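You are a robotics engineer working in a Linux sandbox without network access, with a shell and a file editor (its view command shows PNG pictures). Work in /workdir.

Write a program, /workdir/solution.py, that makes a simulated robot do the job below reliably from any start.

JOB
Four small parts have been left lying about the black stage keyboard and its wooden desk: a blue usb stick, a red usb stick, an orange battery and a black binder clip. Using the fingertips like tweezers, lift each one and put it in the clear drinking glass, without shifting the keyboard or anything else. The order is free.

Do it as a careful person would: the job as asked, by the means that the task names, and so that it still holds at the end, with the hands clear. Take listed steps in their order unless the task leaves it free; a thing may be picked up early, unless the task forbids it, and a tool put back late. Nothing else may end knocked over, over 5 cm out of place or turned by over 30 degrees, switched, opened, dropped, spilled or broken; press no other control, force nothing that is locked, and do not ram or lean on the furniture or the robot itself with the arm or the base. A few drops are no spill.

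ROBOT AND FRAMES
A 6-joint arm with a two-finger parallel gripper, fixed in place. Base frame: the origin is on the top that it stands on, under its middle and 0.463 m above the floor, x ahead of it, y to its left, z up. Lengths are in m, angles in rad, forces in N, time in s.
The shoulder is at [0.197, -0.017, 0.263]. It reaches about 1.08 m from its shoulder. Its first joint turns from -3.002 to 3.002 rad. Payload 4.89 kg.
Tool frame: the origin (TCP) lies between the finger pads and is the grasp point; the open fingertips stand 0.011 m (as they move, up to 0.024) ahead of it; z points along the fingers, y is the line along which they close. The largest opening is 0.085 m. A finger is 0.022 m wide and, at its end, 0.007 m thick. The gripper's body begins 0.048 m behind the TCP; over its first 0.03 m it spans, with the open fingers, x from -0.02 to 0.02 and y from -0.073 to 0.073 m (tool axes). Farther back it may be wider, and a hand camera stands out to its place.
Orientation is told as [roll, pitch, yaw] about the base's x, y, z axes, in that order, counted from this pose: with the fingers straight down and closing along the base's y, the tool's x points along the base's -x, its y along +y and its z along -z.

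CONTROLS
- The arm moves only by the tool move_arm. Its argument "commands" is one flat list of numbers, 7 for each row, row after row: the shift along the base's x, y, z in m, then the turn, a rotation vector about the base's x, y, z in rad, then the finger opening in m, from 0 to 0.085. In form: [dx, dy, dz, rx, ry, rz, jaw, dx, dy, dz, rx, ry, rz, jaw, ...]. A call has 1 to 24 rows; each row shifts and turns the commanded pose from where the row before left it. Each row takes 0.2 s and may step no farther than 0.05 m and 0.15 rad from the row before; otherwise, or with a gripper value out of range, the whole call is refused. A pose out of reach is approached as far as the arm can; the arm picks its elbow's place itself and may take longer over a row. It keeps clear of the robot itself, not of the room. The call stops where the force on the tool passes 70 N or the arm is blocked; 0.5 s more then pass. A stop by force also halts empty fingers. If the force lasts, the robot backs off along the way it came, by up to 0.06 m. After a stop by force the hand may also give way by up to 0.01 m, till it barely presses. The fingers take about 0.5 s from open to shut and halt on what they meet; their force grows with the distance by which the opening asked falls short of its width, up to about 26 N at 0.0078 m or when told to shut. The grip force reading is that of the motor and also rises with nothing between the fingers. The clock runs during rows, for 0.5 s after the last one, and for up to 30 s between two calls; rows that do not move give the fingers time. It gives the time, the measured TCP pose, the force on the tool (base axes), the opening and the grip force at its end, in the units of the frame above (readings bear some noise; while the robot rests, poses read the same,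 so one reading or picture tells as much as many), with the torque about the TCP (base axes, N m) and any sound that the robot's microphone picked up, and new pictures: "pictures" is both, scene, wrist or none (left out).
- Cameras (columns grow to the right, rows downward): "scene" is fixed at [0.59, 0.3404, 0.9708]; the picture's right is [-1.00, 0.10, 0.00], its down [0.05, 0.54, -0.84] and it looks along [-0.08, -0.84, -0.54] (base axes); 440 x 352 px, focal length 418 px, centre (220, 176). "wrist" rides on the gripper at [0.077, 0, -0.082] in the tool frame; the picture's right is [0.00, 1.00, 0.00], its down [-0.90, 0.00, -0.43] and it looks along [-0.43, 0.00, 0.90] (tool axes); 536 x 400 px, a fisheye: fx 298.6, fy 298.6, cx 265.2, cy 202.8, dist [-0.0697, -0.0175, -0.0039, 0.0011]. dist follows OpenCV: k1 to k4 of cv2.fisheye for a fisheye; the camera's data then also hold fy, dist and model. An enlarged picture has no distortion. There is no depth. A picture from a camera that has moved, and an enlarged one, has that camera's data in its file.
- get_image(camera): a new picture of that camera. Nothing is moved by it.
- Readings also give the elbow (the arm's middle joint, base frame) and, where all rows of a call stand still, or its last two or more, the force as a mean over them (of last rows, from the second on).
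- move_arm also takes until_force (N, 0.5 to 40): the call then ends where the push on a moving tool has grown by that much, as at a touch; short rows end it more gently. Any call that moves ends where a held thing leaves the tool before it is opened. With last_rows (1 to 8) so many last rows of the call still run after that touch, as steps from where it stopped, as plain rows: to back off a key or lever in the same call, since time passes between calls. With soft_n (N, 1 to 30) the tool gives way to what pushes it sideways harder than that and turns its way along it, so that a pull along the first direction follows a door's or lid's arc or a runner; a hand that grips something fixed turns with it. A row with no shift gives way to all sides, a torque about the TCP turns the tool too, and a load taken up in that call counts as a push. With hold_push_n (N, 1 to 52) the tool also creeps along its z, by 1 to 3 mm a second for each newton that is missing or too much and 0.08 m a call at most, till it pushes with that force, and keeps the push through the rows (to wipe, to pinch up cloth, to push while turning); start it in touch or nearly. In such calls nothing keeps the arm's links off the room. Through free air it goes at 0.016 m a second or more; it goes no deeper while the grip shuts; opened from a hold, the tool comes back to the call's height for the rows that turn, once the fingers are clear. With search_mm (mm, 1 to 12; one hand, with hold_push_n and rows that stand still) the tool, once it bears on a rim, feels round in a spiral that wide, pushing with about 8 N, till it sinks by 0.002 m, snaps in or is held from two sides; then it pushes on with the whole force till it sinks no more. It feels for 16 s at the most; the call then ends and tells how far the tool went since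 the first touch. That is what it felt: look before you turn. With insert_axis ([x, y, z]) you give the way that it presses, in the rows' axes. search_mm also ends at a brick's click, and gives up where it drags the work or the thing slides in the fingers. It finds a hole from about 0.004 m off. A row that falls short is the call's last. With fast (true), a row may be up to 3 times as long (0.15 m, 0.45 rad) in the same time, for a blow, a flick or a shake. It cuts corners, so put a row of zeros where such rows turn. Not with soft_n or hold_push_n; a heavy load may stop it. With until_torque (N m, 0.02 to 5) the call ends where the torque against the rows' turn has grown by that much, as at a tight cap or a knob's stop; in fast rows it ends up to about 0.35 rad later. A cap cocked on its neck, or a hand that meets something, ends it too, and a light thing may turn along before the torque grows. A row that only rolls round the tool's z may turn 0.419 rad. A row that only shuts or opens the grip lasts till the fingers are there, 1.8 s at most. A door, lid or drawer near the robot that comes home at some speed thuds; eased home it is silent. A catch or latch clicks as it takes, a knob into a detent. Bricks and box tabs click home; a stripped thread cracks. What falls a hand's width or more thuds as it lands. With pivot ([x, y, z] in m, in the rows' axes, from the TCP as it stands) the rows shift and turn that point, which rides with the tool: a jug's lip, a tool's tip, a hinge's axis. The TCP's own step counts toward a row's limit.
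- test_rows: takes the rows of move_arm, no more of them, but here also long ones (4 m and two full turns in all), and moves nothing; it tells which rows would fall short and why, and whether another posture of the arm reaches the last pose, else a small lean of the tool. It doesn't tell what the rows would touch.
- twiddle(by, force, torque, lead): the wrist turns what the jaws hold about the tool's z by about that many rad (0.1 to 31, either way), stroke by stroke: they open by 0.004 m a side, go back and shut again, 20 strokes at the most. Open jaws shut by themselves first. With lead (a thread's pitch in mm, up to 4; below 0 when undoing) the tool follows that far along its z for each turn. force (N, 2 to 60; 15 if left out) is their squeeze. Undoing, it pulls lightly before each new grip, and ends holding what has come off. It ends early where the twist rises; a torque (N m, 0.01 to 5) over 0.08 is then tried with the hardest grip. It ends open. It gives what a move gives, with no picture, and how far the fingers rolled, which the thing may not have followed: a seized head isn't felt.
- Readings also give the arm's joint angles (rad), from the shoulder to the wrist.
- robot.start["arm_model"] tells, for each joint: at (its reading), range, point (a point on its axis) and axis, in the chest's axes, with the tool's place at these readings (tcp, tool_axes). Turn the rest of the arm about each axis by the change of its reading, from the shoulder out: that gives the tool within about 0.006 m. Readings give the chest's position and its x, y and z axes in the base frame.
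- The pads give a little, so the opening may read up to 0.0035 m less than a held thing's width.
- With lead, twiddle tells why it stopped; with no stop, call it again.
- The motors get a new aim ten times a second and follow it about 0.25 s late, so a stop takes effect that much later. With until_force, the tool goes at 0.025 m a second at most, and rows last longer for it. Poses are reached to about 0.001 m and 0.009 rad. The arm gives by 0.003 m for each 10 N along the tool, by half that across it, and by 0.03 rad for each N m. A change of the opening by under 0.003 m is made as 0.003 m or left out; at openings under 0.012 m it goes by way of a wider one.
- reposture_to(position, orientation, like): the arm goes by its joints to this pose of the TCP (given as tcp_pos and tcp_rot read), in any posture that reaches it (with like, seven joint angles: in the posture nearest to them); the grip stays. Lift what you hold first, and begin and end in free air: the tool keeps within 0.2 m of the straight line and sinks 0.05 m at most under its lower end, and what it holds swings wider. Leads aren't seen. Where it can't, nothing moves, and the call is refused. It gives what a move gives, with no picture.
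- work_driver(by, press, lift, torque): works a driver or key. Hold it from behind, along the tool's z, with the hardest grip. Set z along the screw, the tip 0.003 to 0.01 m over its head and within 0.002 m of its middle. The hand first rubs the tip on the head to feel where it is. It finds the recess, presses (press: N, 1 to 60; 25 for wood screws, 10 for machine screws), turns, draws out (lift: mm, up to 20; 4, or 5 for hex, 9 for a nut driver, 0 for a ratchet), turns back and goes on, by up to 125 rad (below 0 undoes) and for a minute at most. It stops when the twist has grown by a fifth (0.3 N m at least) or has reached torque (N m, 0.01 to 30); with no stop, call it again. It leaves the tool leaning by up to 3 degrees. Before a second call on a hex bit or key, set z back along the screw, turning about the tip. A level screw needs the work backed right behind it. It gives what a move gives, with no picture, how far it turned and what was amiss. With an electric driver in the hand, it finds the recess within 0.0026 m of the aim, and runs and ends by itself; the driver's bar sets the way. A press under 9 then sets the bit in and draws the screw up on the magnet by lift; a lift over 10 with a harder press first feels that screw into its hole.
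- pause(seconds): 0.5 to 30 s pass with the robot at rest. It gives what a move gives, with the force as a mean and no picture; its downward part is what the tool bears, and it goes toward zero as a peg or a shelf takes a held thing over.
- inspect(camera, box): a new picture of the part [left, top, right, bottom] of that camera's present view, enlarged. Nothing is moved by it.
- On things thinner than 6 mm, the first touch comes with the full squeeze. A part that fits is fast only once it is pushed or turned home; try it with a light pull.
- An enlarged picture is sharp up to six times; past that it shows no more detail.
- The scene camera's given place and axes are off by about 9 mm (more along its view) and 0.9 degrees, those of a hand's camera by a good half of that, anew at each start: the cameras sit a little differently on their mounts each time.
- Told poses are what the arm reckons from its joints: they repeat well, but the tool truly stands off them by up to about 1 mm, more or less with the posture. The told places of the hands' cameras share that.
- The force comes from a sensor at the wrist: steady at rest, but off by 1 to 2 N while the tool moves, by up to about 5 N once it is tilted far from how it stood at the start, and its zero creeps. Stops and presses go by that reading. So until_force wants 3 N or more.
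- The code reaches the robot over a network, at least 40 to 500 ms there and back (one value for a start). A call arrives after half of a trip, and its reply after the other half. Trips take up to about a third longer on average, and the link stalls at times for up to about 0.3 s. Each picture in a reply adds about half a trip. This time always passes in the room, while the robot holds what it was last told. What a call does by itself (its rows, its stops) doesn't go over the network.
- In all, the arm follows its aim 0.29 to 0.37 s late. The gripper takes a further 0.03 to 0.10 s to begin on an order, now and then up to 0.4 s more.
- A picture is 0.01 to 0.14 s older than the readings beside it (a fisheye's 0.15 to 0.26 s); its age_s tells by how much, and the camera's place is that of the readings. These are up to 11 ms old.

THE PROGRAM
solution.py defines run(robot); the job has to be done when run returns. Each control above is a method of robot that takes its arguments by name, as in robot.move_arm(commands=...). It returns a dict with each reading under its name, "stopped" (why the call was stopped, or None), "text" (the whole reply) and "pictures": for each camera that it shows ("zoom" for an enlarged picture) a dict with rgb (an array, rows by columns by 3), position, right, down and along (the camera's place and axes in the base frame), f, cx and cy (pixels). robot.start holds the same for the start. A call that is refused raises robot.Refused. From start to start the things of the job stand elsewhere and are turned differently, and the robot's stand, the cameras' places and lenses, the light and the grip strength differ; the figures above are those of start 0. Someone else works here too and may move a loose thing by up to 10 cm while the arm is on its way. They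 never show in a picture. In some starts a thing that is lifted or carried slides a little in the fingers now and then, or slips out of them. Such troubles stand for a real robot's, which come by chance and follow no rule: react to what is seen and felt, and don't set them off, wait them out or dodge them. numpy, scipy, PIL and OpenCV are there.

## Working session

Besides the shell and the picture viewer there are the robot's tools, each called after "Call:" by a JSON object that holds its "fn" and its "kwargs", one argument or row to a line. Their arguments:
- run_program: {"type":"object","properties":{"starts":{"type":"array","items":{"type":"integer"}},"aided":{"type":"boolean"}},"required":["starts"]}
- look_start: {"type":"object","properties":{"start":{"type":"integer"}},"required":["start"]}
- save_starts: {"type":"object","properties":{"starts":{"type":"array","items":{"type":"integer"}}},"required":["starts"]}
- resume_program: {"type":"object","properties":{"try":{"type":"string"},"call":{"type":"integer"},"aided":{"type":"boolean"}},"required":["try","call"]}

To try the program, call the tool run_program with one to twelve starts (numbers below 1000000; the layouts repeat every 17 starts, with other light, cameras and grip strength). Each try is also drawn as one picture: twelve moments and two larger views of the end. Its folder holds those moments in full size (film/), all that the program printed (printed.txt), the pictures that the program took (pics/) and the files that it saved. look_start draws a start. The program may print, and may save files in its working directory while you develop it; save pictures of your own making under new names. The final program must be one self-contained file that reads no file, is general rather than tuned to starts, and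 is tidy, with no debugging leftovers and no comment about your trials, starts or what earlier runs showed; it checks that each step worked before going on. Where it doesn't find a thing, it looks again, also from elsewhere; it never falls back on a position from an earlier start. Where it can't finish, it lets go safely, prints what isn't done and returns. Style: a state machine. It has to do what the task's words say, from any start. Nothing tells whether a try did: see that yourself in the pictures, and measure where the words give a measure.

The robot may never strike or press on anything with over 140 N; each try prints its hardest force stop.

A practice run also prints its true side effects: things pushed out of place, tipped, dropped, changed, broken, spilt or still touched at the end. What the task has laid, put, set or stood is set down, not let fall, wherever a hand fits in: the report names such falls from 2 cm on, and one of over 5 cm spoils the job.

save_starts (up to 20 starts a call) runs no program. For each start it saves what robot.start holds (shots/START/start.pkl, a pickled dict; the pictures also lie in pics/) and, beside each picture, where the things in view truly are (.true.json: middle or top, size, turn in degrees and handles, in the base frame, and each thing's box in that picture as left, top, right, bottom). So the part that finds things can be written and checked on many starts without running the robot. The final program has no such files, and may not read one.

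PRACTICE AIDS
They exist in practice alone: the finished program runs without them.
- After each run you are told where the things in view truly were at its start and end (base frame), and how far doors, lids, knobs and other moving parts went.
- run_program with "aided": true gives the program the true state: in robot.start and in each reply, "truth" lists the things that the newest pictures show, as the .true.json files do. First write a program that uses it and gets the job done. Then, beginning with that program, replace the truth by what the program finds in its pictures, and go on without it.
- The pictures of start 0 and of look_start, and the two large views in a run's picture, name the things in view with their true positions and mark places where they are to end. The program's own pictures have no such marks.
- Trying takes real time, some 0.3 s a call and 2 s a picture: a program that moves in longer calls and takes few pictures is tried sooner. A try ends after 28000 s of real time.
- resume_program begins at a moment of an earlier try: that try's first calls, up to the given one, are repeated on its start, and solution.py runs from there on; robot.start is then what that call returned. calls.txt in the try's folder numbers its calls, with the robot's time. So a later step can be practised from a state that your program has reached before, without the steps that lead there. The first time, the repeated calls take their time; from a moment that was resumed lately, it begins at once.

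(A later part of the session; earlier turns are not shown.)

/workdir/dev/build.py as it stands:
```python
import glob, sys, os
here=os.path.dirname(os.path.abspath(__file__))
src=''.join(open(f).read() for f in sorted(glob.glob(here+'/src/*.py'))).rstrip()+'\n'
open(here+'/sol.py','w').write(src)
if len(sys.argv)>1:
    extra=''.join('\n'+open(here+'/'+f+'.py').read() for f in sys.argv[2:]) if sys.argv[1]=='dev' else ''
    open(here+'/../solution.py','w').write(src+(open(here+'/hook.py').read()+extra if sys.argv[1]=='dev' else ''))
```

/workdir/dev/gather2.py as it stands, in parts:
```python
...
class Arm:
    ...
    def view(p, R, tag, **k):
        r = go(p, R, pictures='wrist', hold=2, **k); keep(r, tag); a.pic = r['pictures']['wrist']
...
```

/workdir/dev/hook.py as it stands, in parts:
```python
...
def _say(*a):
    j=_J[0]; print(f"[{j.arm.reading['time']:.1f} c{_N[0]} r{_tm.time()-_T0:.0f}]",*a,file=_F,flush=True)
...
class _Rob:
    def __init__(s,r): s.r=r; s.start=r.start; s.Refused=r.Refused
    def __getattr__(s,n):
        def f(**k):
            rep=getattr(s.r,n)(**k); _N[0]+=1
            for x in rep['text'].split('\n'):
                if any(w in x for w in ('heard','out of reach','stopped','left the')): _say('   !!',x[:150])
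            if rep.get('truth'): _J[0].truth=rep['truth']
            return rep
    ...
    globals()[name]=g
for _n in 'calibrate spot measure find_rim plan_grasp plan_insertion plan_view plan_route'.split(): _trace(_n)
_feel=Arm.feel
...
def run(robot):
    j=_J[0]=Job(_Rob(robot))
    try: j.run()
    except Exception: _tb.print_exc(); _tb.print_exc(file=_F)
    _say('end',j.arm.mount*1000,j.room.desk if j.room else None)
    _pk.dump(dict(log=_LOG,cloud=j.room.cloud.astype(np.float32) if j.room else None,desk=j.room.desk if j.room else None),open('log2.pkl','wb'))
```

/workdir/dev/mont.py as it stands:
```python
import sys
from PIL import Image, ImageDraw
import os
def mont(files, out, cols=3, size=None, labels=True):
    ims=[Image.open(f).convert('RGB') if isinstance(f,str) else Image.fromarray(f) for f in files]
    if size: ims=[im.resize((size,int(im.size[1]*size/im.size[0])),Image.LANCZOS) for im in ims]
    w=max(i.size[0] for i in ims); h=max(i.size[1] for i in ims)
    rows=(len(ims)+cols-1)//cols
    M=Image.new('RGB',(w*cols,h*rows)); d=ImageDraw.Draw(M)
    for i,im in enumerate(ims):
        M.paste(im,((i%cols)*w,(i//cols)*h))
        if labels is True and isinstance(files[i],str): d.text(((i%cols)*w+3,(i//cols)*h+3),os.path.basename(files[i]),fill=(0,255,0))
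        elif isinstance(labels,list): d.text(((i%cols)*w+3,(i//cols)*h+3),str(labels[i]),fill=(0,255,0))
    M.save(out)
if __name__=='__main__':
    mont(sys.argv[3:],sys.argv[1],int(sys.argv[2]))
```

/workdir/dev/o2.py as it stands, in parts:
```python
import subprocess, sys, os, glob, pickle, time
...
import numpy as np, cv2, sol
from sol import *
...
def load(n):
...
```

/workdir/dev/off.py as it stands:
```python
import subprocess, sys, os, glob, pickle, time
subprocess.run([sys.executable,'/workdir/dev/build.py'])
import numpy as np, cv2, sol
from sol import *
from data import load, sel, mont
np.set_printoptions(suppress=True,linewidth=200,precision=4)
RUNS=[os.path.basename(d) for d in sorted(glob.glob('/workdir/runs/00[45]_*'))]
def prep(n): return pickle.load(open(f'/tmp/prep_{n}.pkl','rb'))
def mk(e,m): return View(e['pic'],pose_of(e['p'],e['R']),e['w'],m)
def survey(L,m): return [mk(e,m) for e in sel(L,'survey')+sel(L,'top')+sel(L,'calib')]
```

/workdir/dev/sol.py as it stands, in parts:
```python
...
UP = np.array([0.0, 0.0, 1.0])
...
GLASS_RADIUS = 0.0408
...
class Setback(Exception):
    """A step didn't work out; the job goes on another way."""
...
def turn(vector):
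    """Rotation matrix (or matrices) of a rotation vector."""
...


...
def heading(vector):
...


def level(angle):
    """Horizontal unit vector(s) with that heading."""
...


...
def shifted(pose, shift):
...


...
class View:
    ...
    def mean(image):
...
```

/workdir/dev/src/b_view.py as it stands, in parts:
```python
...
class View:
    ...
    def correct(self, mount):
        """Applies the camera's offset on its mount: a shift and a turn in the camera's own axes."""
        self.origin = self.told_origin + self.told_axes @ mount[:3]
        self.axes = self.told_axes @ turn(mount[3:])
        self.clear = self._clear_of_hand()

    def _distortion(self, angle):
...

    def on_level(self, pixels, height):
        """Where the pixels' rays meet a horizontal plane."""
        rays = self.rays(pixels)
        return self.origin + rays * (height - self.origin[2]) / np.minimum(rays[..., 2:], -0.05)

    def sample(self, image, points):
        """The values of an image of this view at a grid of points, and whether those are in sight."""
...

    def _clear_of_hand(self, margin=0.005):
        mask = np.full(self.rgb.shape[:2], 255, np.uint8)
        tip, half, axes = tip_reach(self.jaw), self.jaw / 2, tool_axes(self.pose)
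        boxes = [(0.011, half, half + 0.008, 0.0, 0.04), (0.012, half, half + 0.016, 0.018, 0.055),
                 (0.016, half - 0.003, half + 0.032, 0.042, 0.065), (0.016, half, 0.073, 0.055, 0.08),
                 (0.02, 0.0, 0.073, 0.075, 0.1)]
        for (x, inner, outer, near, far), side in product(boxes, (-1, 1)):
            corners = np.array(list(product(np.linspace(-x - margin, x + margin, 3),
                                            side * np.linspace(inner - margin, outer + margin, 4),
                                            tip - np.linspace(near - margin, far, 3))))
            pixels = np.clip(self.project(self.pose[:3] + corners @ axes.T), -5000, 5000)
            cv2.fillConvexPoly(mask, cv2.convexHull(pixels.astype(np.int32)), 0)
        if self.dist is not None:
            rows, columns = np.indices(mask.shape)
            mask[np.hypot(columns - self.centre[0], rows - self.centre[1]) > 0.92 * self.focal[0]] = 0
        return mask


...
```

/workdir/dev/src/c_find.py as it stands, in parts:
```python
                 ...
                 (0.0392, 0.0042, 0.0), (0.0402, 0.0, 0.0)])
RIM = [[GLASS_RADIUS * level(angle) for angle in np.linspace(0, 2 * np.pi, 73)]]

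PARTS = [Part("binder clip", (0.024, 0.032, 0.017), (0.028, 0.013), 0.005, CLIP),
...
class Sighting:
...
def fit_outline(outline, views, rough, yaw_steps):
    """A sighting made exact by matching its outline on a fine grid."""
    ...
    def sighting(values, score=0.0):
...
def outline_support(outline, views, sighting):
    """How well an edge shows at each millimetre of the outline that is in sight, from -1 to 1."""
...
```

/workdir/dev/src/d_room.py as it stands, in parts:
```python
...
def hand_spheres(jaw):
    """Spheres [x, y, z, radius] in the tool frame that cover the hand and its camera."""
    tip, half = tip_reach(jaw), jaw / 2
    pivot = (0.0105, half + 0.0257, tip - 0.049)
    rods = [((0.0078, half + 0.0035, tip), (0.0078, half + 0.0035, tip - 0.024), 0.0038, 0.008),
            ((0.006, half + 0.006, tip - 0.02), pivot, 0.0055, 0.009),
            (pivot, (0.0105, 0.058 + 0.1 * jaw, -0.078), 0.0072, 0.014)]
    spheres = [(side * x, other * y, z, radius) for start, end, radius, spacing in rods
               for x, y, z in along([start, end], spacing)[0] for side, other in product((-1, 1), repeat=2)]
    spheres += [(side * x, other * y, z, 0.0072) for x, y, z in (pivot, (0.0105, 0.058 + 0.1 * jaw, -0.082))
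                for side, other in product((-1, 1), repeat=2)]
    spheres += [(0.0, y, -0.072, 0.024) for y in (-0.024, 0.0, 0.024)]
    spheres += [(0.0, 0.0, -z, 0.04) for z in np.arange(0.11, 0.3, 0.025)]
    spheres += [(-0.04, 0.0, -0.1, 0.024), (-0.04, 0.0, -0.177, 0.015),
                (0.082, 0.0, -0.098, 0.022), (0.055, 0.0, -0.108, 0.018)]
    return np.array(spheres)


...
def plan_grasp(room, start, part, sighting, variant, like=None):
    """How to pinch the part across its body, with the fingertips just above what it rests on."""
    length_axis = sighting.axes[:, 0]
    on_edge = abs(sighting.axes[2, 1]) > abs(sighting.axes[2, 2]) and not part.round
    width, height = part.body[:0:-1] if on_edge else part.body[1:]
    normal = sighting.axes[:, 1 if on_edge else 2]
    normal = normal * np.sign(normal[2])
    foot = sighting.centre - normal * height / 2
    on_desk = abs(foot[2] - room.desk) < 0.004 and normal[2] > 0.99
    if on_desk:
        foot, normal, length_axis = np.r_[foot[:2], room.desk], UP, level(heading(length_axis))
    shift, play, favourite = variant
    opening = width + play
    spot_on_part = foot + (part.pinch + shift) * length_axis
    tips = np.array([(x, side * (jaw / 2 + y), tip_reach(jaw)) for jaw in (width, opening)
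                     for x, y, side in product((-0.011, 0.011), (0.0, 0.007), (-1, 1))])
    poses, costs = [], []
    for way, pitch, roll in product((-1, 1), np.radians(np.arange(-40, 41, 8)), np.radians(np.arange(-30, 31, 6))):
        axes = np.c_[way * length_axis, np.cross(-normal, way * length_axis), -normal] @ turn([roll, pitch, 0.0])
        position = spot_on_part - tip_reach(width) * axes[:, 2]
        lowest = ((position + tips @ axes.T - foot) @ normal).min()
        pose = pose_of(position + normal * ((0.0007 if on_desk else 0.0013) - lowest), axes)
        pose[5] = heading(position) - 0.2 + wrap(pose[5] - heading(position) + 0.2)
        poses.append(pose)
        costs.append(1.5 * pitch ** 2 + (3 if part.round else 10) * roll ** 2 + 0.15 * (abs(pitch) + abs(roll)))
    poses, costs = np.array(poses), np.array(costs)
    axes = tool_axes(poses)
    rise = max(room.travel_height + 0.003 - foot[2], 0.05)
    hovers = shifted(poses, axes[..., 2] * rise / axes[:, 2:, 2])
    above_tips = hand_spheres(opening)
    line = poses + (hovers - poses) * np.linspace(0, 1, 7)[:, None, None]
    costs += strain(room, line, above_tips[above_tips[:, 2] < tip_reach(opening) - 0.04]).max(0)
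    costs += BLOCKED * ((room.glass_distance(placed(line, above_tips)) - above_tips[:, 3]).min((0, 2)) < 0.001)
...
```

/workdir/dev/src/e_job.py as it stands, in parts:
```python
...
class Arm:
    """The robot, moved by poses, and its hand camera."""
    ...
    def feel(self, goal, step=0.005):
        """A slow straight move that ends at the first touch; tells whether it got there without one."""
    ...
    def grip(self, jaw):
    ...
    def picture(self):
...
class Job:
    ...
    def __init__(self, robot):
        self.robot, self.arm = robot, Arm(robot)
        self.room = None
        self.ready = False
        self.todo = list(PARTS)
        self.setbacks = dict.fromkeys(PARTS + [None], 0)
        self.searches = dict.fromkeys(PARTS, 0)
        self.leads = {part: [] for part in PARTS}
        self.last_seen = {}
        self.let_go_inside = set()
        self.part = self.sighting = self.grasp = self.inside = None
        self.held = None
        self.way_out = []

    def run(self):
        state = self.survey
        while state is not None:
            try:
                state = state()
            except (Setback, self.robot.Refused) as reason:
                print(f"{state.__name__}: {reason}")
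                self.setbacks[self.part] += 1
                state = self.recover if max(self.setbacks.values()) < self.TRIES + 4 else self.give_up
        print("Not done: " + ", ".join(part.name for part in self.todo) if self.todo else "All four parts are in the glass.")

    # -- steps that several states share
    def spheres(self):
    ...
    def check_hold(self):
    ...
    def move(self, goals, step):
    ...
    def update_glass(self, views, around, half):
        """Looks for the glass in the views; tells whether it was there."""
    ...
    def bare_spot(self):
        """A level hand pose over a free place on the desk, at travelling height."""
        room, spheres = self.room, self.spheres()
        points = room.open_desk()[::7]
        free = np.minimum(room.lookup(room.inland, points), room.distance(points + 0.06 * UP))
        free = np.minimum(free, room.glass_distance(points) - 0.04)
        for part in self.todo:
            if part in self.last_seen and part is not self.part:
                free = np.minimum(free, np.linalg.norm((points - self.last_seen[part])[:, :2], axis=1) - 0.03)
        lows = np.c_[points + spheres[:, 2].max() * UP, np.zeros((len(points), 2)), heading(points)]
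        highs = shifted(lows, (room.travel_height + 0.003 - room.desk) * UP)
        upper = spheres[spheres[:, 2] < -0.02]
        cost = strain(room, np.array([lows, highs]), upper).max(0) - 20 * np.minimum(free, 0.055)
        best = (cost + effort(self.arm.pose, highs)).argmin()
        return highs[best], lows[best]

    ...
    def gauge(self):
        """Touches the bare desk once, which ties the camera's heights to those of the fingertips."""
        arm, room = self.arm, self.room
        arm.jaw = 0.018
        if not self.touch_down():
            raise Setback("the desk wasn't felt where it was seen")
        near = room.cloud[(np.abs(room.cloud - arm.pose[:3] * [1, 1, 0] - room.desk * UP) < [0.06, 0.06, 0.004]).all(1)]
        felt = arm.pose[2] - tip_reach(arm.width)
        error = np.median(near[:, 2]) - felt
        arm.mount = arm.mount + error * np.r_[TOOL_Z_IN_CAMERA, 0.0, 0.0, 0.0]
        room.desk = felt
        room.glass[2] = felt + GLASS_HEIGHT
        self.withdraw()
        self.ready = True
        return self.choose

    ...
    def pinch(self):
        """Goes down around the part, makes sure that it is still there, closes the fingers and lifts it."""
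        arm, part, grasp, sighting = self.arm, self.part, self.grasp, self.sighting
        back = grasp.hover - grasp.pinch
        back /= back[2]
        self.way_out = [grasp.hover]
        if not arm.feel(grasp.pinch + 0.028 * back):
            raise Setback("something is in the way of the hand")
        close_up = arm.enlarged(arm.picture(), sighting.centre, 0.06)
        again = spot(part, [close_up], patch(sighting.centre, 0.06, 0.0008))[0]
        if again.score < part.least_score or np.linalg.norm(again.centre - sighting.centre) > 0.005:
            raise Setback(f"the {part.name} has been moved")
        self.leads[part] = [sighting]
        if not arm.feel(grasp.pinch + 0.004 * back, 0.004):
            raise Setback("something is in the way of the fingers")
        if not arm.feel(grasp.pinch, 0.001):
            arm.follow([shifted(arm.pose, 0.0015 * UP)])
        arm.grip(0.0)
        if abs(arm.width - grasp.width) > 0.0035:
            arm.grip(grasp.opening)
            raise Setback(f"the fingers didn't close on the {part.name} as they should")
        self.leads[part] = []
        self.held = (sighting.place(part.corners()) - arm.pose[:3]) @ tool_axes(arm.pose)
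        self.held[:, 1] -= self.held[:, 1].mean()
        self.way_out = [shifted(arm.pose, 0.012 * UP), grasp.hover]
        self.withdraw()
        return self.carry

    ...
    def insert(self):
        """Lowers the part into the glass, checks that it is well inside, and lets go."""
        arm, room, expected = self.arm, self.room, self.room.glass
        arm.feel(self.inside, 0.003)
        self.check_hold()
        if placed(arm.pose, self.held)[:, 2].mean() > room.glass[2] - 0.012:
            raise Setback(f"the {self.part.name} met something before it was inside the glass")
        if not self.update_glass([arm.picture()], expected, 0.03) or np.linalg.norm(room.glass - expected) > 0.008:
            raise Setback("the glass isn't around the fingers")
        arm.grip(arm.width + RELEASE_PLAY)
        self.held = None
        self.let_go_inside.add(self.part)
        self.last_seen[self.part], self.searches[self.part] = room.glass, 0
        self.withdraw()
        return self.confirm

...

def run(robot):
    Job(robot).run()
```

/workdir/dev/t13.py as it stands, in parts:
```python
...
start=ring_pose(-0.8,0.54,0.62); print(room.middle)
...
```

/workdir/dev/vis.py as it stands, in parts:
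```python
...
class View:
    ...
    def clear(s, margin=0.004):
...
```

```bash
cd /workdir/dev && python - <<'EOF'
import re
def sub(f,a,b,c=1):
    p='src/'+f; s=open(p).read(); assert s.count(a)>=1,(f,a); open(p,'w').write(s.replace(a,b,c))
sub('b_view.py','''    def on_level(self, pixels, height):
        """Where the pixels' rays meet a horizontal plane."""
        rays = self.rays(pixels)
        return self.origin + rays * (height - self.origin[2]) / np.minimum(rays[..., 2:], -0.05)

''','')
sub('b_view.py','def _clear_of_hand(self, margin=0.005):\n','def _clear_of_hand(self):\n        margin = 0.0025 if self.calibrated else 0.006\n')
sub('b_view.py','        self.clear = self._clear_of_hand()\n','        self.clear = self._clear_of_hand(0.0025 if mount.any() else 0.006)\n')
sub('b_view.py','def _clear_of_hand(self):\n        margin = 0.0025 if self.calibrated else 0.006\n','def _clear_of_hand(self, margin):\n')
sub('c_find.py','''RIM = [[GLASS_RADIUS * level(angle) for angle in np.linspace(0, 2 * np.pi, 73)]]
''','''RIM = [GLASS_RADIUS * level(np.radians(np.arange(-180.0, 181.0, 5.0)))]
NEAR_RIM = [GLASS_RADIUS * level(np.radians(np.arange(-70.0, 71.0, 5.0)))]
''')
s=open('src/c_find.py').read().rstrip('\n')+'''


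def rim_surrounds_hand(view, rim):
    """Whether the near side of the rim shows where it should: between the camera and the fingers."""
    view.clear[:] = 255
    arc = fit_outline(NEAR_RIM, [view], Sighting(rim, turn(heading(view.origin - rim) * UP), 0.0), [0.0])
    return arc.score > 0.3 and np.percentile(outline_support(NEAR_RIM, [view], arc), 22) > 0.11


'''
open('src/c_find.py','w').write(s)
sub('d_room.py','''            ((0.006, half + 0.006, tip - 0.02), pivot, 0.0055, 0.009),
''','''            ((0.006, half + 0.005, tip - 0.022), (0.007, half + 0.013, tip - 0.042), 0.005, 0.008),
''')
sub('d_room.py','on_desk = abs(foot[2] - room.desk) < 0.004 and normal[2] > 0.99','on_desk = foot[2] < room.desk + (0.007 if part.round else 0.003) and normal[2] > (0.97 if part.round else 0.995)')
sub('d_room.py','(0.0007 if on_desk else 0.0013)','(0.0007 if on_desk else 0.001)')
sub('d_room.py','costs.append(1.5 * pitch ** 2 + (3 if part.round else 10) * roll ** 2 + 0.15 * (abs(pitch) + abs(roll)))',
 'costs.append(1.5 * pitch ** 2 + 0.3 * abs(pitch) + abs(roll) * (0.008 / height) ** 2 * (3 + 30 * abs(roll)))')
sub('d_room.py','np.radians(np.arange(-30, 31, 6))','np.radians([0, -3, 3, -7, 7, -14, 14, -24, 24])')
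sub('e_job.py','''        print("Not done: " + ", ".join(part.name for part in self.todo) if self.todo else "All four parts are in the glass.")
''','''        left = ", ".join(part.name for part in self.todo)
        print(f"Not done, not in the glass: {left}." if left else "All four parts are in the glass.")
''')
sub('e_job.py','''        lows = np.c_[points + spheres[:, 2].max() * UP,''','''        lows = np.c_[points + spheres[:, 2:].sum(1).max() * UP,''')
sub('e_job.py','''        arm.jaw = 0.018
        if not self.touch_down''','''        arm.grip(0.018)
        if not self.touch_down''')
sub('e_job.py','''        if again.score < part.least_score or np.linalg.norm(again.centre - sighting.centre) > 0.005:''','''        if again.score < part.least_score or np.linalg.norm(again.centre - sighting.centre) > 0.006:''')
sub('e_job.py','''        arm, room, expected = self.arm, self.room, self.room.glass
        arm.feel(self.inside, 0.003)
        self.check_hold()
''','''        arm, room = self.arm, self.room
        if not arm.feel(self.inside, 0.003):
            self.move([shifted(arm.pose, 0.003 * UP)], 0.003)
        self.check_hold()
''')
sub('e_job.py','''        if not self.update_glass([arm.picture()], expected, 0.03) or np.linalg.norm(room.glass - expected) > 0.008:
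            raise Setback("the glass isn't around the fingers")
''','''        seen_again = self.doubted is not None and np.linalg.norm(room.glass - self.doubted) < 0.006
        if not seen_again and not rim_surrounds_hand(arm.picture(), room.glass):
            self.doubted = room.glass
            raise Setback("the glass isn't seen around the fingers")
        self.check_hold()
        self.doubted = None
''')
sub('e_job.py','''        self.held = None
        self.way_out = []
''','''        self.held = None        # the corners of the held part in the tool frame
        self.doubted = None     # a place of the glass that has to be seen again from above
        self.way_out = []
''')
h=open('hook.py').read()
h=h.replace('''            if rep.get('truth')''','''            if n=='move_arm':
                rows=np.reshape(k['commands'],(-1,7)); 
                if rep['stopped']: s.cmd=np.array(rep['tcp_pos'])
                else:
                    s.cmd=s.cmd+rows[:,:3].sum(0); _CMD.append(np.r_[np.array(rep['tcp_pos'])-s.cmd,np.abs(rows[-1,:6]).sum()==0])
            if rep.get('truth')''').replace("s.Refused=r.Refused","s.Refused=r.Refused; s.cmd=np.array(r.start['tcp_pos'])").replace("_N=[0];","_N=[0]; _CMD=[];").replace("dict(log=_LOG,","dict(log=_LOG,cmd=_CMD,").replace("'calibrate spot","'rim_surrounds_hand calibrate spot")
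h=h.replace("def run(robot):","""_grip=Arm.grip
def _grip2(s,jaw):
    _grip(s,jaw); _say('   grip',round(jaw,4),'->',s.width,'F',s.reading['finger_force'],s.reading['ft_force'])
Arm.grip=_grip2
def run(robot):""")
open('hook.py','w').write(h)
EOF
cat t13.py; python build.py dev
```

```text
from off import *
n='005_start8'; L=load(n); D=prep(n); room=Room(D['pts'].astype(float)); T=sel(L,'calib')[-1]['truth']; P=dict(zip(('clip','battery','blue','red'),PARTS))
room.glass=np.r_[T['glass']['centre'][:2],room.desk+0.085]; room.flatten(room.glass,0.056,0.105); room.build()
start=ring_pose(-0.8,0.54,0.62); print(room.middle)
for k,part in P.items():
    t=time.time(); yaw=np.radians(T[k]['yaw']+(0 if k=='battery' else 90)); s=Sighting(np.array(T[k]['centre']),turn(yaw*UP)@turn([0,-0.114*(k=='blue'),0]),1)
    g=plan_grasp(room,start,part,s,(0,0.014,0)); print(k,g.pinch,g.hover[:3],g.aside[:3]-g.hover[:3],strain(room,np.array([g.hover,g.aside]),hand_spheres(0.04)),round(time.time()-t,2))
    held=(s.place(part.corners())-g.pinch[:3])@tool_axes(g.pinch)
    for G in ((0.432,-0.487),(0.52,-0.524),(0.57,-0.46)):
        room.glass=np.r_[G,room.desk+0.085]; t=time.time()
        try:
            a,i=plan_insertion(room,g.hover,g.width,held); t1=time.time()-t
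            r=plan_route(room,g.hover,a,np.r_[hand_spheres(g.width),np.c_[held,np.zeros(len(held))]],True)
            print('   ',G,i-np.r_[room.glass,0,0,0],'low',round(placed(i,held)[:,2].min()-room.glass[2],4),round(t1,2),round(time.time()-t,2),r[0][:3],r[1][:3])
        except Setback as e: print('   ',G,e)
    room.glass=np.r_[T['glass']['centre'][:2],room.desk+0.085]
```

```bash
cd /workdir/dev && python t13.py
```

```text
[ 0.5738 -0.4071  0.3004]
clip [ 0.3461 -0.5692  0.3245  0.     -0.      0.5934] [ 0.3461 -0.5692  0.4275] [0.058  0.0391 0.    ] [0. 0.] 0.03
    (0.432, -0.487) [-0.004  -0.002  -0.0156  0.      0.      0.5934] low -0.0386 0.17 0.33 [ 0.3734 -0.5425  0.4278] [ 0.4007 -0.5157  0.4281]
    (0.52, -0.524) [-0.0059  0.0029 -0.0117  0.06   -0.1039 -0.0726] low -0.0373 0.19 0.35 [ 0.4106 -0.5522  0.4261] [ 0.4389 -0.5401  0.4245]
    (0.57, -0.46) [-0.0045 -0.0028 -0.0017 -0.3    -0.5196 -0.2679] low -0.0322 0.18 0.34 [ 0.3974 -0.5391  0.4241] [ 0.4422 -0.5078  0.4243]
battery [ 0.4345 -0.6475  0.3255  0.     -0.     -3.927 ] [ 0.4345 -0.6475  0.4285] [-0.0495  0.0495  0.    ] [0. 0.] 0.03
    (0.432, -0.487) [ 0.008   0.006  -0.0167  0.12    0.     -3.927 ] low -0.0427 0.18 0.19 [ 0.4363 -0.5932  0.4295] [ 0.4382 -0.539   0.4304]
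    (0.52, -0.524) [ 0.0097 -0.002  -0.0112  0.2078 -0.12   -1.6003] low -0.0378 0.19 0.36 [ 0.4516 -0.5964  0.4244] [ 0.4605 -0.5785  0.4307]
    (0.57, -0.46) [-0.004  -0.0051 -0.0048 -0.3    -0.5196 -0.5734] low -0.038 0.19 0.35 [ 0.445  -0.5675  0.4246] [ 0.4539 -0.5133  0.4246]
blue [ 0.6725 -0.2737  0.4413 -0.1176  0.0434  0.7884] [ 0.6747 -0.2678  0.4913] [0.0492 0.0492 0.    ] [0.0008 0.    ] 0.03
    (0.432, -0.487) [ 0.002   0.002  -0.0126  0.      0.      0.7884] low -0.0393 0.17 0.32 [ 0.5464 -0.3702  0.4801] [ 0.4771 -0.4207  0.4388]
    (0.52, -0.524) [ 0.002   0.0048 -0.0108  0.06   -0.1039 -0.0726] low -0.0398 0.19 0.38 [ 0.6265 -0.3097  0.4992] [ 0.4318 -0.4856  0.4519]
    (0.57, -0.46) [-0.0039  0.0009 -0.0049 -0.3    -0.5196 -0.5734] low -0.0428 0.2 0.38 [ 0.6076 -0.3357  0.4899] [ 0.5276 -0.4187  0.4455]
red [ 0.7885 -0.1953  0.4224  0.     -0.     -2.426 ] [ 0.7885 -0.1953  0.4724] [-0.0528 -0.0459  0.    ] [0. 0.] 0.03
    (0.432, -0.487) [ 0.002   0.002  -0.0126  0.      0.     -2.426 ] low -0.038 0.2 0.38 [ 0.6588 -0.2957  0.5043] [ 0.4704 -0.4185  0.4388]
    (0.52, -0.524) [-0.004  -0.0032 -0.0108  0.06   -0.1039 -0.0726] low -0.0389 0.18 0.35 [ 0.6642 -0.2744  0.4949] [ 0.4512 -0.4526  0.4415]
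    (0.57, -0.46) [-0.0059  0.0029 -0.0049 -0.3    -0.5196 -0.5734] low -0.039 0.2 0.37 [ 0.6817 -0.2671  0.4975] [ 0.5006 -0.4312  0.465 ]
```

Call:
{"fn": "run_program", "kwargs": {
  "starts": [6,8,14]
}}

```text
start 6: the program ran to its end; ended at 436 s after 249 calls; force stops 0; side effects: none; picture: runs/010_start6/film.png
truly, at the start (base frame, m): usb stick middle [0.673, -0.275, 0.419], turned 135.0 degrees; drinking glass middle [0.514, -0.405, 0.345], turned -27.0 degrees; usb stick middle [0.79, -0.194, 0.401], turned 131.0 degrees; rechargeable battery middle [0.438, -0.651, 0.309], turned 135.0 degrees; binder clip middle [0.353, -0.514, 0.31], turned 134.0 degrees; highest c key middle [0.727, -0.194, 0.384], turned to -0.0 degrees (shut 0.0, open 2.0); white master button middle [0.592, -0.473, 0.552], slid to -0.0 (shut 0.0, open 0.002); very high a sharp key middle [0.731, -0.235, 0.396], turned to -0.0 degrees (shut 0.0, open 3.0); very high b key middle [0.748, -0.202, 0.384], turned to -0.0 degrees (shut 0.0, open 2.0); channel seven pan knob middle [0.658, -0.458, 0.544], turned to 135.0 degrees (shut 0.0, open 270.0); very high g sharp key middle [0.75, -0.253, 0.396], turned to -0.0 degrees (shut 0.0, open 3.0); channel seven bass knob middle [0.638, -0.477, 0.552], turned to 195.0 degrees (shut 0.0, open 270.0); channel seven treble knob middle [0.617, -0.496, 0.559], turned to 135.0 degrees (shut 0.0, open 270.0); very high a key middle [0.766, -0.22, 0.384], turned to -0.0 degrees (shut 0.0, open 2.0); very high f sharp key middle [0.769, -0.272, 0.396], turned to -0.0 degrees (shut 0.0, open 3.0); channel six pan knob middle [0.677, -0.478, 0.544], turned to 135.0 degrees (shut 0.0, open 270.0)
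truly, at the end (base frame, m): usb stick middle [0.507, -0.423, 0.32], turned 66.0 degrees; drinking glass middle [0.514, -0.405, 0.345], turned -27.0 degrees; usb stick middle [0.508, -0.393, 0.324], turned -154.0 degrees; rechargeable battery middle [0.53, -0.409, 0.334], turned 80.0 degrees; binder clip middle [0.512, -0.409, 0.318], turned 117.0 degrees; white master button middle [0.592, -0.473, 0.552], slid to -0.0 (shut 0.0, open 0.002); channel seven treble knob middle [0.617, -0.496, 0.559], turned to 135.0 degrees (shut 0.0, open 270.0); keyboard power switch middle [0.605, -0.293, 0.424], turned to 11.0 degrees (shut -11.0, open 11.0); channel seven bass knob middle [0.638, -0.477, 0.552], turned to 195.0 degrees (shut 0.0, open 270.0); channel seven pan knob middle [0.658, -0.458, 0.544], turned to 135.0 degrees (shut 0.0, open 270.0); channel six treble knob middle [0.636, -0.516, 0.559], turned to 165.0 degrees (shut 0.0, open 270.0); channel six bass knob middle [0.656, -0.497, 0.552], turned to 225.0 degrees (shut 0.0, open 270.0); channel six pan knob middle [0.677, -0.478, 0.544], turned to 135.0 degrees (shut 0.0, open 270.0); channel five treble knob middle [0.654, -0.536, 0.559], turned to 195.0 degrees (shut 0.0, open 270.0); channel five bass knob middle [0.675, -0.517, 0.552], turned to 135.0 degrees (shut 0.0, open 270.0); channel five pan knob middle [0.695, -0.498, 0.544], turned to 135.0 degrees (shut 0.0, open 270.0)
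truly, parts that move: highest c key turns from 0 (shut) to 2 (open) degrees: -0 at the start, -0 to -0 on the way, -0 at the end; white master button slides from 0 (shut) to 2 (open) mm: -0 at the start, -0 to -0 on the way, -0 at the end; very high a sharp key turns from 0 (shut) to 3 (open) degrees: -0 at the start, -0 to -0 on the way, -0 at the end; very high b key turns from 0 (shut) to 2 (open) degrees: -0 at the start, -0 to -0 on the way, -0 at the end; channel seven pan knob turns from 0 (shut) to 270 (open) degrees: 135 at the start, 135 to 135 on the way, 135 at the end; very high g sharp key turns from 0 (shut) to 3 (open) degrees: -0 at the start, -0 to -0 on the way, -0 at the end; channel seven bass knob turns from 0 (shut) to 270 (open) degrees: 195 at the start, 195 to 195 on the way, 195 at the end; channel seven treble knob turns from 0 (shut) to 270 (open) degrees: 135 at the start, 135 to 135 on the way, 135 at the end
pinch: something is in the way of the hand
pinch: the fingers didn't close on the battery as they should
recover: the hand didn't get where it should
carry: the battery slipped out of the fingers
carry: the battery slipped out of the fingers
pinch: the battery slipped out of the fingers
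pinch: the fingers didn't close on the battery as they should
All four parts are in the glass.

start 8: the program ran to its end; ended at 475 s after 304 calls; force stops 0; side effects: mixer on the floor; mixer plug was pushed out of place; mixer was pushed out of place; mixer cord was pushed out of place; treble was changed; treble was changed; picture: runs/010_start8/film.png
truly, at the start (base frame, m): usb stick middle [0.673, -0.275, 0.419], turned 135.0 degrees; drinking glass middle [0.432, -0.487, 0.345], turned -4.0 degrees; usb stick middle [0.79, -0.194, 0.401], turned 131.0 degrees; rechargeable battery middle [0.438, -0.651, 0.309], turned 135.0 degrees; binder clip middle [0.342, -0.572, 0.31], turned -56.0 degrees; keyboard power switch middle [0.605, -0.293, 0.424], turned to 11.0 degrees (shut -11.0, open 11.0); channel seven treble knob middle [0.617, -0.496, 0.559], turned to 135.0 degrees (shut 0.0, open 270.0); channel seven bass knob middle [0.638, -0.477, 0.552], turned to 195.0 degrees (shut 0.0, open 270.0); channel seven pan knob middle [0.658, -0.458, 0.544], turned to 135.0 degrees (shut 0.0, open 270.0); channel seven fader middle [0.676, -0.442, 0.536], slid to 0.06 (shut 0.0, open 0.06); channel six treble knob middle [0.636, -0.516, 0.559], turned to 165.0 degrees (shut 0.0, open 270.0); channel six bass knob middle [0.656, -0.497, 0.552], turned to 225.0 degrees (shut 0.0, open 270.0); channel six pan knob middle [0.677, -0.478, 0.544], turned to 135.0 degrees (shut 0.0, open 270.0); channel six fader middle [0.694, -0.462, 0.536], slid to 0.06 (shut 0.0, open 0.06)
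truly, at the end (base frame, m): drinking glass middle [0.432, -0.487, 0.345], turned -4.0 degrees; usb stick middle [0.443, -0.481, 0.329], turned 131.0 degrees; rechargeable battery middle [0.436, -0.653, 0.309], turned 135.0 degrees; keyboard power switch middle [0.605, -0.293, 0.424], turned to 11.0 degrees (shut -11.0, open 11.0); fader controller plug middle [0.625, -0.578, 0.55], turned 12.0 degrees; fader controller stand middle [0.631, -0.559, 0.426], turned 123.0 degrees; fader controller cord middle [0.649, -0.622, 0.412]
truly, parts that move: keyboard power switch turns from -11 (shut) to 11 (open) degrees: 11 at the start, 11 to 11 on the way, 11 at the end; channel seven treble knob turns from 0 (shut) to 270 (open) degrees: 135 at the start, 120.5 to 239.7 on the way, 239.7 at the end; channel seven bass knob turns from 0 (shut) to 270 (open) degrees: 195 at the start, 195 to 195 on the way, 195 at the end; channel seven pan knob turns from 0 (shut) to 270 (open) degrees: 135 at the start, 135 to 135 on the way, 135 at the end; channel seven fader slides from 0 (shut) to 60 (open) mm: 60 at the start, 60 to 60 on the way, 60 at the end; channel six treble knob turns from 0 (shut) to 270 (open) degrees: 165 at the start, 165 to 180.1 on the way, 180.1 at the end; channel six bass knob turns from 0 (shut) to 270 (open) degrees: 225 at the start, 225 to 225 on the way, 225 at the end; channel six pan knob turns from 0 (shut) to 270 (open) degrees: 135 at the start, 135 to 135 on the way, 135 at the end
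survey: the hand didn't get where it should
survey: the hand didn't get where it should
aim: the battery isn't where it was thought to be
aim: the battery isn't where it was thought to be
aim: the battery isn't where it was thought to be
aim: the battery isn't where it was thought to be
aim: no room for the hand at the battery
aim: the battery isn't where it was thought to be
aim: the battery isn't where it was thought to be
aim: the battery isn't where it was thought to be
aim: the battery isn't where it was thought to be
aim: the battery isn't where it was thought to be
Not done, not in the glass: battery.

start 14: the program ran to its end; ended at 254 s after 140 calls; force stops 0; side effects: none; picture: runs/010_start14/film.png
truly, at the start (base frame, m): usb stick middle [0.673, -0.275, 0.419], turned 135.0 degrees; drinking glass middle [0.535, -0.358, 0.345], turned 149.0 degrees; usb stick middle [0.79, -0.194, 0.401], turned 131.0 degrees; rechargeable battery middle [0.438, -0.651, 0.309], turned 135.0 degrees; binder clip middle [0.301, -0.544, 0.31], turned 58.0 degrees; keyboard power switch middle [0.605, -0.293, 0.424], turned to 11.0 degrees (shut -11.0, open 11.0)
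truly, at the end (base frame, m): usb stick middle [0.519, -0.343, 0.32], turned -47.0 degrees; drinking glass middle [0.535, -0.358, 0.345], turned 149.0 degrees; usb stick middle [0.528, -0.346, 0.326], turned -39.0 degrees; rechargeable battery middle [0.538, -0.37, 0.325], turned -134.0 degrees; binder clip middle [0.535, -0.363, 0.318], turned 106.0 degrees; keyboard power switch middle [0.605, -0.293, 0.424], turned to 11.0 degrees (shut -11.0, open 11.0); channel seven treble knob middle [0.611, -0.495, 0.56], turned to 135.0 degrees (shut 0.0, open 270.0); channel six treble knob middle [0.63, -0.516, 0.56], turned to 165.0 degrees (shut 0.0, open 270.0); channel six fader middle [0.688, -0.461, 0.537], slid to 0.06 (shut 0.0, open 0.06); channel five treble knob middle [0.648, -0.536, 0.56], turned to 195.0 degrees (shut 0.0, open 270.0); channel four treble knob middle [0.667, -0.556, 0.56], turned to 225.0 degrees (shut 0.0, open 270.0); fader controller middle [0.716, -0.489, 0.52], turned 133.0 degrees; channel four bass knob middle [0.687, -0.537, 0.553], turned to 165.0 degrees (shut 0.0, open 270.0); channel four fader middle [0.725, -0.502, 0.537], slid to 0.06 (shut 0.0, open 0.06); very high a sharp key middle [0.731, -0.235, 0.396], turned to -0.0 degrees (shut 0.0, open 3.0); channel three treble knob middle [0.686, -0.576, 0.56], turned to 135.0 degrees (shut 0.0, open 270.0)
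truly, parts that move: keyboard power switch turns from -11 (shut) to 11 (open) degrees: 11 at the start, 11 to 11 on the way, 11 at the end; highest c key turns from 0 (shut) to 2 (open) degrees: -0 at the start, -0 to -0 on the way, -0 at the end; very high b key turns from 0 (shut) to 2 (open) degrees: -0 at the start, -0 to -0 on the way, -0 at the end; very high a sharp key turns from 0 (shut) to 3 (open) degrees: -0 at the start, -0 to -0 on the way, -0 at the end; very high a key turns from 0 (shut) to 2 (open) degrees: -0 at the start, -0 to -0 on the way, -0 at the end; very high g sharp key turns from 0 (shut) to 3 (open) degrees: -0 at the start, -0 to -0 on the way, -0 at the end; white master button slides from 0 (shut) to 2 (open) mm: -0 at the start, -0 to -0 on the way, -0 at the end; channel seven treble knob turns from 0 (shut) to 270 (open) degrees: 135 at the start, 135 to 135 on the way, 135 at the end
All four parts are in the glass.
```

```bash
cd /workdir && head -30 runs/010_start8/trace.txt | cut -c1-250; head -40 runs/010_start8/calls.txt; cd dev; python - <<'EOF'
from o2 import *
for n in ('010_start8','010_start14','010_start6'):
    D=load(n); L=D['log']
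    print(n)
    for k,e in enumerate(L[:20]):
        if 'dist' in e['pic']: print(k,e['call'],e['pose'],round(heading(e['pose']),2))
    c=np.array(D['cmd']); print(len(c),(1000*c[:,:3]).mean(0),(1000*c[:,:3]).std(0),np.abs(1000*c[:,:3]).max(0))
EOF
```

```text
[0.0 c0 r0] == survey  [ 0.3182 -0.2223  0.5813  0.     -0.      0.    ] w 0.0853
[11.6 c9 r14]    calibrate [1, 2, 3] [ 0.0008  0.     -0.0003 -0.0041 -0.0077 -0.0029] 0.4s
[31.9 c22 r38]    plan_view  [ 0.3255 -0.517   0.5687  0.      0.     -3.2147] 0.0s
[35.0 c25 r43]    plan_view  [ 0.3944 -0.6351  0.5621 -0.1768 -0.1768 -2.1749] 0.0s
[39.0 c28 r47]    plan_view  [ 0.6099 -0.5025  0.5709 -0.1768 -0.1768 -0.5607] 0.0s
[43.0 c29 r51]    EXC Setback("the hand didn't get where it should")
[43.0 c29 r51] == recover  [ 0.6086 -0.5039  0.5778 -0.1717 -0.1806 -0.5583] w 0.0825
[43.0 c29 r51] == survey  [ 0.6086 -0.5039  0.5778 -0.1717 -0.1806 -0.5583] w 0.0825
[45.8 c30 r55]    EXC Setback("the hand didn't get where it should")
[45.8 c30 r55] == recover  [ 0.4021 -0.3313  0.653  -0.0035  0.0068 -0.693 ] w 0.0853
[45.8 c30 r55] == survey  [ 0.4021 -0.3313  0.653  -0.0035  0.0068 -0.693 ] w 0.0853
[56.6 c39 r68]    calibrate [15, 16, 17] [ 0.0016 -0.      0.     -0.0085 -0.0099 -0.0024] 0.8s
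[77.1 c52 r94]    plan_view  [ 0.3297 -0.522   0.5673  0.      0.     -3.2138] 0.0s
[80.3 c55 r98]    plan_view  [ 0.401  -0.6383  0.5607 -0.1768 -0.1768 -2.1708] 0.0s
[84.3 c58 r101]    plan_view  [ 0.6042 -0.5141  0.5698 -0.1768 -0.1768 -0.9011] 0.0s
[88.2 c61 r108]    plan_view  [ 0.5696 -0.3958  0.5673  0.      0.      0.1761] 0.0s
[92.2 c64 r128]    calibrate [26, 28, 30] [ 0.0035  0.0031 -0.009  -0.0047 -0.0102 -0.004 ] 3.2s
[92.2 c64 r140]    find_rim [26, 28, 30] [ 0.4321 -0.4861  0.3878] 0.8s
[92.2 c64 r144]    spot [27, 29, 31] ([ 0.3309 -0.5804  0.3113] [ 0.   0.  33.4] 0.50) ([ 0.3509 -0.5624  0.3113] [  0.    0.  124.1] 0.33) 4.5s
[92.2 c64 r145]    spot [26, 28, 30] ([ 0.443  -0.6557  0.3178] [  0.   0. 144.] 0.17) ([ 0.271  -0.5257  0.3058] [ 0.  0. 12.] 0.08) 0.6s
[92.2 c64 r146]    spot [26, 28, 30] ([ 0.675  -0.2737  0.4258] [ 0.  0. 36.] 0.18) ([ 0.847  -0.1997  0.3978] [  0.   0. 108.] 0.03) 0.6s
[92.2 c64 r146]    spot [26, 28, 30] ([ 0.791  -0.1917  0.4058] [ 0.  0. 48.] 0.23) ([ 0.565  -0.5957  0.3058] [  0.   0. 108.] 0.02) 0.6s
[92.2 c64 r147] == gauge  [ 0.5702 -0.3945  0.5653 -0.0062  0.006   0.18  ] w 0.0853
[116.2 c65 r175]    grip 0.018 -> 0.018 F 0.0 [0.3, -0.6, 0.0]
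[116.2 c66 r187]    !! heard: pop, click, click, click, click
[118.6 c67 r189]    find_rim [32] [ 0.4327 -0.4866  0.3878] 0.1s
[124.0 c68 r193]    feel True err mm [ 0.1 -0.1 -0.3 -0.2 -3.6  0.8] z 0.3337 F [0.4, -0.1, 0.6]
[124.0 c69 r195]    !! stopped in row 10: the force on the tool changed by as much as was asked; the commanded pose now lies on the row's line, as far along as the tool got
[126.7 c69 r195]    feel False err mm [ 0.3 -0.1  5.9 -0.2 -3.6  0.8] z 0.3259 F [0.9, -0.9, 1.5]
[129.3 c70 r196] == choose  [ 0.5071 -0.3796  0.4303  0.0004  0.0022 -0.642 ] w 0.018
1 2.1 s move_arm
2 3.9 s move_arm
3 4.0 s get_image
4 6.5 s move_arm
5 6.6 s get_image
6 9.0 s move_arm
7 9.2 s get_image
8 11.6 s move_arm
9 11.7 s get_image
10 18.5 s move_arm
11 22.1 s move_arm
12 22.2 s get_image
13 24.0 s move_arm
14 24.1 s get_image
15 26.0 s move_arm
16 26.1 s get_image
17 27.9 s move_arm
18 28.1 s get_image
19 29.9 s move_arm
20 30.0 s get_image
21 31.9 s move_arm
22 32.0 s get_image
23 35.0 s move_arm
24 35.2 s get_image
25 35.4 s inspect
26 39.0 s move_arm
27 39.1 s get_image
28 39.3 s inspect
29 43.0 s move_arm
30 45.8 s move_arm
31 47.1 s move_arm
32 48.9 s move_arm
33 49.0 s get_image
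34 51.5 s move_arm
35 51.6 s get_image
36 54.0 s move_arm
37 54.1 s get_image
38 56.6 s move_arm
39 56.7 s get_image
40 63.7 s move_arm
010_start8
0 3 [ 0.4223 -0.3371  0.66   -0.0634 -0.0824 -0.6749] -0.67
1 5 [ 0.4879 -0.2312  0.6605 -0.0468 -0.0918 -0.4422] -0.44
2 7 [ 0.5291 -0.1093  0.6594 -0.0218 -0.0935 -0.2081] -0.2
3 9 [ 0.5396  0.0148  0.6598  0.003  -0.099   0.03  ] 0.03
4 12 [ 0.6043 -0.1446  0.7303 -0.105  -0.4261 -3.1302] -0.23
5 14 [ 0.6332 -0.2484  0.7298 -0.1567 -0.4097 -3.2736] -0.37
6 16 [ 0.54   -0.3035  0.7303 -0.2191 -0.3797 -3.416 ] -0.51
7 18 [ 0.5396 -0.4136  0.7294 -0.2666 -0.355  -3.5513] -0.65
8 20 [ 0.4352 -0.4416  0.7304 -0.3129 -0.3109 -3.6941] -0.79
9 22 [ 0.4051 -0.5465  0.73   -0.3477 -0.2587 -3.8317] -0.93
10 24 [ 0.3255 -0.5166  0.5692 -0.0053 -0.0046 -3.2112] -1.01
12 27 [ 0.3942 -0.6351  0.5623 -0.179  -0.1773 -2.1794] -1.02
14 33 [ 0.4221 -0.3365  0.6601 -0.0598 -0.0751 -0.672 ] -0.67
15 35 [ 0.4874 -0.2317  0.6601 -0.0437 -0.0911 -0.447 ] -0.44
16 37 [ 0.5293 -0.1086  0.66   -0.0221 -0.0986 -0.2011] -0.2
17 39 [ 0.5395  0.0138  0.6595 -0.0012 -0.1011  0.0278] 0.03
18 42 [ 0.6048 -0.1405  0.7301 -0.1021 -0.4283 -3.1279] -0.23
19 44 [ 0.6342 -0.2442  0.7302 -0.1578 -0.4085 -3.2655] -0.37
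140 [ 2.5059 -0.3154  2.3935] [2.1318 1.3609 2.0958] [7.4258 3.9397 9.3284]
010_start14
0 3 [ 0.4058 -0.3565  0.6604 -0.0623 -0.0704 -0.724 ] -0.72
1 5 [ 0.4763 -0.2543  0.6601 -0.0496 -0.0937 -0.487 ] -0.49
2 7 [ 0.5235 -0.1329  0.6598 -0.0256 -0.0998 -0.251 ] -0.25
3 9 [ 0.5404 -0.0112  0.66   -0.0002 -0.096  -0.0229] -0.02
4 12 [ 0.6029 -0.1433  0.7301 -0.1    -0.4313 -3.1276] -0.23
5 14 [ 0.6319 -0.2496  0.7307 -0.1615 -0.407  -3.2745] -0.38
6 16 [ 0.5393 -0.3054  0.7294 -0.2161 -0.3834 -3.4181] -0.52
7 18 [ 0.5387 -0.4145  0.7306 -0.2657 -0.3496 -3.554 ] -0.66
8 20 [ 0.4335 -0.4429  0.7293 -0.3175 -0.303  -3.6974] -0.8
9 22 [ 0.404  -0.5475  0.7298 -0.3593 -0.2649 -3.8398] -0.94
10 24 [ 0.3147 -0.5256  0.566   0.0023  0.0028 -3.2392] -1.03
12 27 [ 0.3893 -0.6403  0.557  -0.1762 -0.1768 -2.1797] -1.02
14 30 [ 0.5738 -0.5553  0.5667 -0.0005 -0.2551 -0.5729] -0.77
16 33 [ 0.5475 -0.4031  0.564   0.002   0.0003  0.147 ] -0.63
18 37 [ 0.4546 -0.4636  0.4286 -0.0035  0.0036 -0.794 ] -0.8
19 42 [ 0.3667 -0.5859  0.4284  0.0044 -0.0004 -0.564 ] -1.01
80 [0.6951 0.5815 1.3881] [0.8408 0.7644 1.1535] [2.4512 1.8971 3.7049]
010_start6
0 3 [ 0.4291 -0.3274  0.6605 -0.0586 -0.0823 -0.6488] -0.65
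1 5 [ 0.4927 -0.2215  0.6604 -0.0445 -0.0907 -0.4262] -0.42
2 7 [ 0.5311 -0.098   0.6593 -0.0175 -0.1056 -0.1829] -0.18
3 9 [ 0.5394  0.0263  0.6604  0.0046 -0.0929  0.049 ] 0.05
4 12 [ 0.6044 -0.1443  0.7309 -0.0997 -0.4279 -3.131 ] -0.23
5 14 [ 0.6326 -0.2488  0.73   -0.1579 -0.4098 -3.272 ] -0.37
6 16 [ 0.5393 -0.3044  0.7298 -0.2172 -0.3819 -3.4192] -0.51
7 18 [ 0.5393 -0.4143  0.7304 -0.2672 -0.3491 -3.5534] -0.66
8 20 [ 0.4347 -0.4425  0.7298 -0.3154 -0.307  -3.6949] -0.79
9 22 [ 0.404  -0.5468  0.7302 -0.3549 -0.2607 -3.8311] -0.93
10 24 [ 0.3339 -0.516   0.5771 -0.0031 -0.0018 -3.2062] -1.0
12 27 [ 0.4042 -0.6287  0.5699 -0.1807 -0.1747 -2.1626] -1.0
14 30 [ 0.6122 -0.4958  0.5793 -0.179  -0.173  -0.5516] -0.68
16 33 [ 0.5672 -0.3921  0.5768  0.0033 -0.0014  0.178 ] -0.6
18 37 [ 0.4727 -0.545   0.4274  0.0015  0.0013 -0.853 ] -0.86
19 42 [ 0.3085 -0.5571  0.4284  0.0035  0.0007 -2.367 ] -1.07
135 [0.5185 0.5705 0.695 ] [0.8469 0.9726 0.9869] [2.7737 2.3148 4.6215]
```

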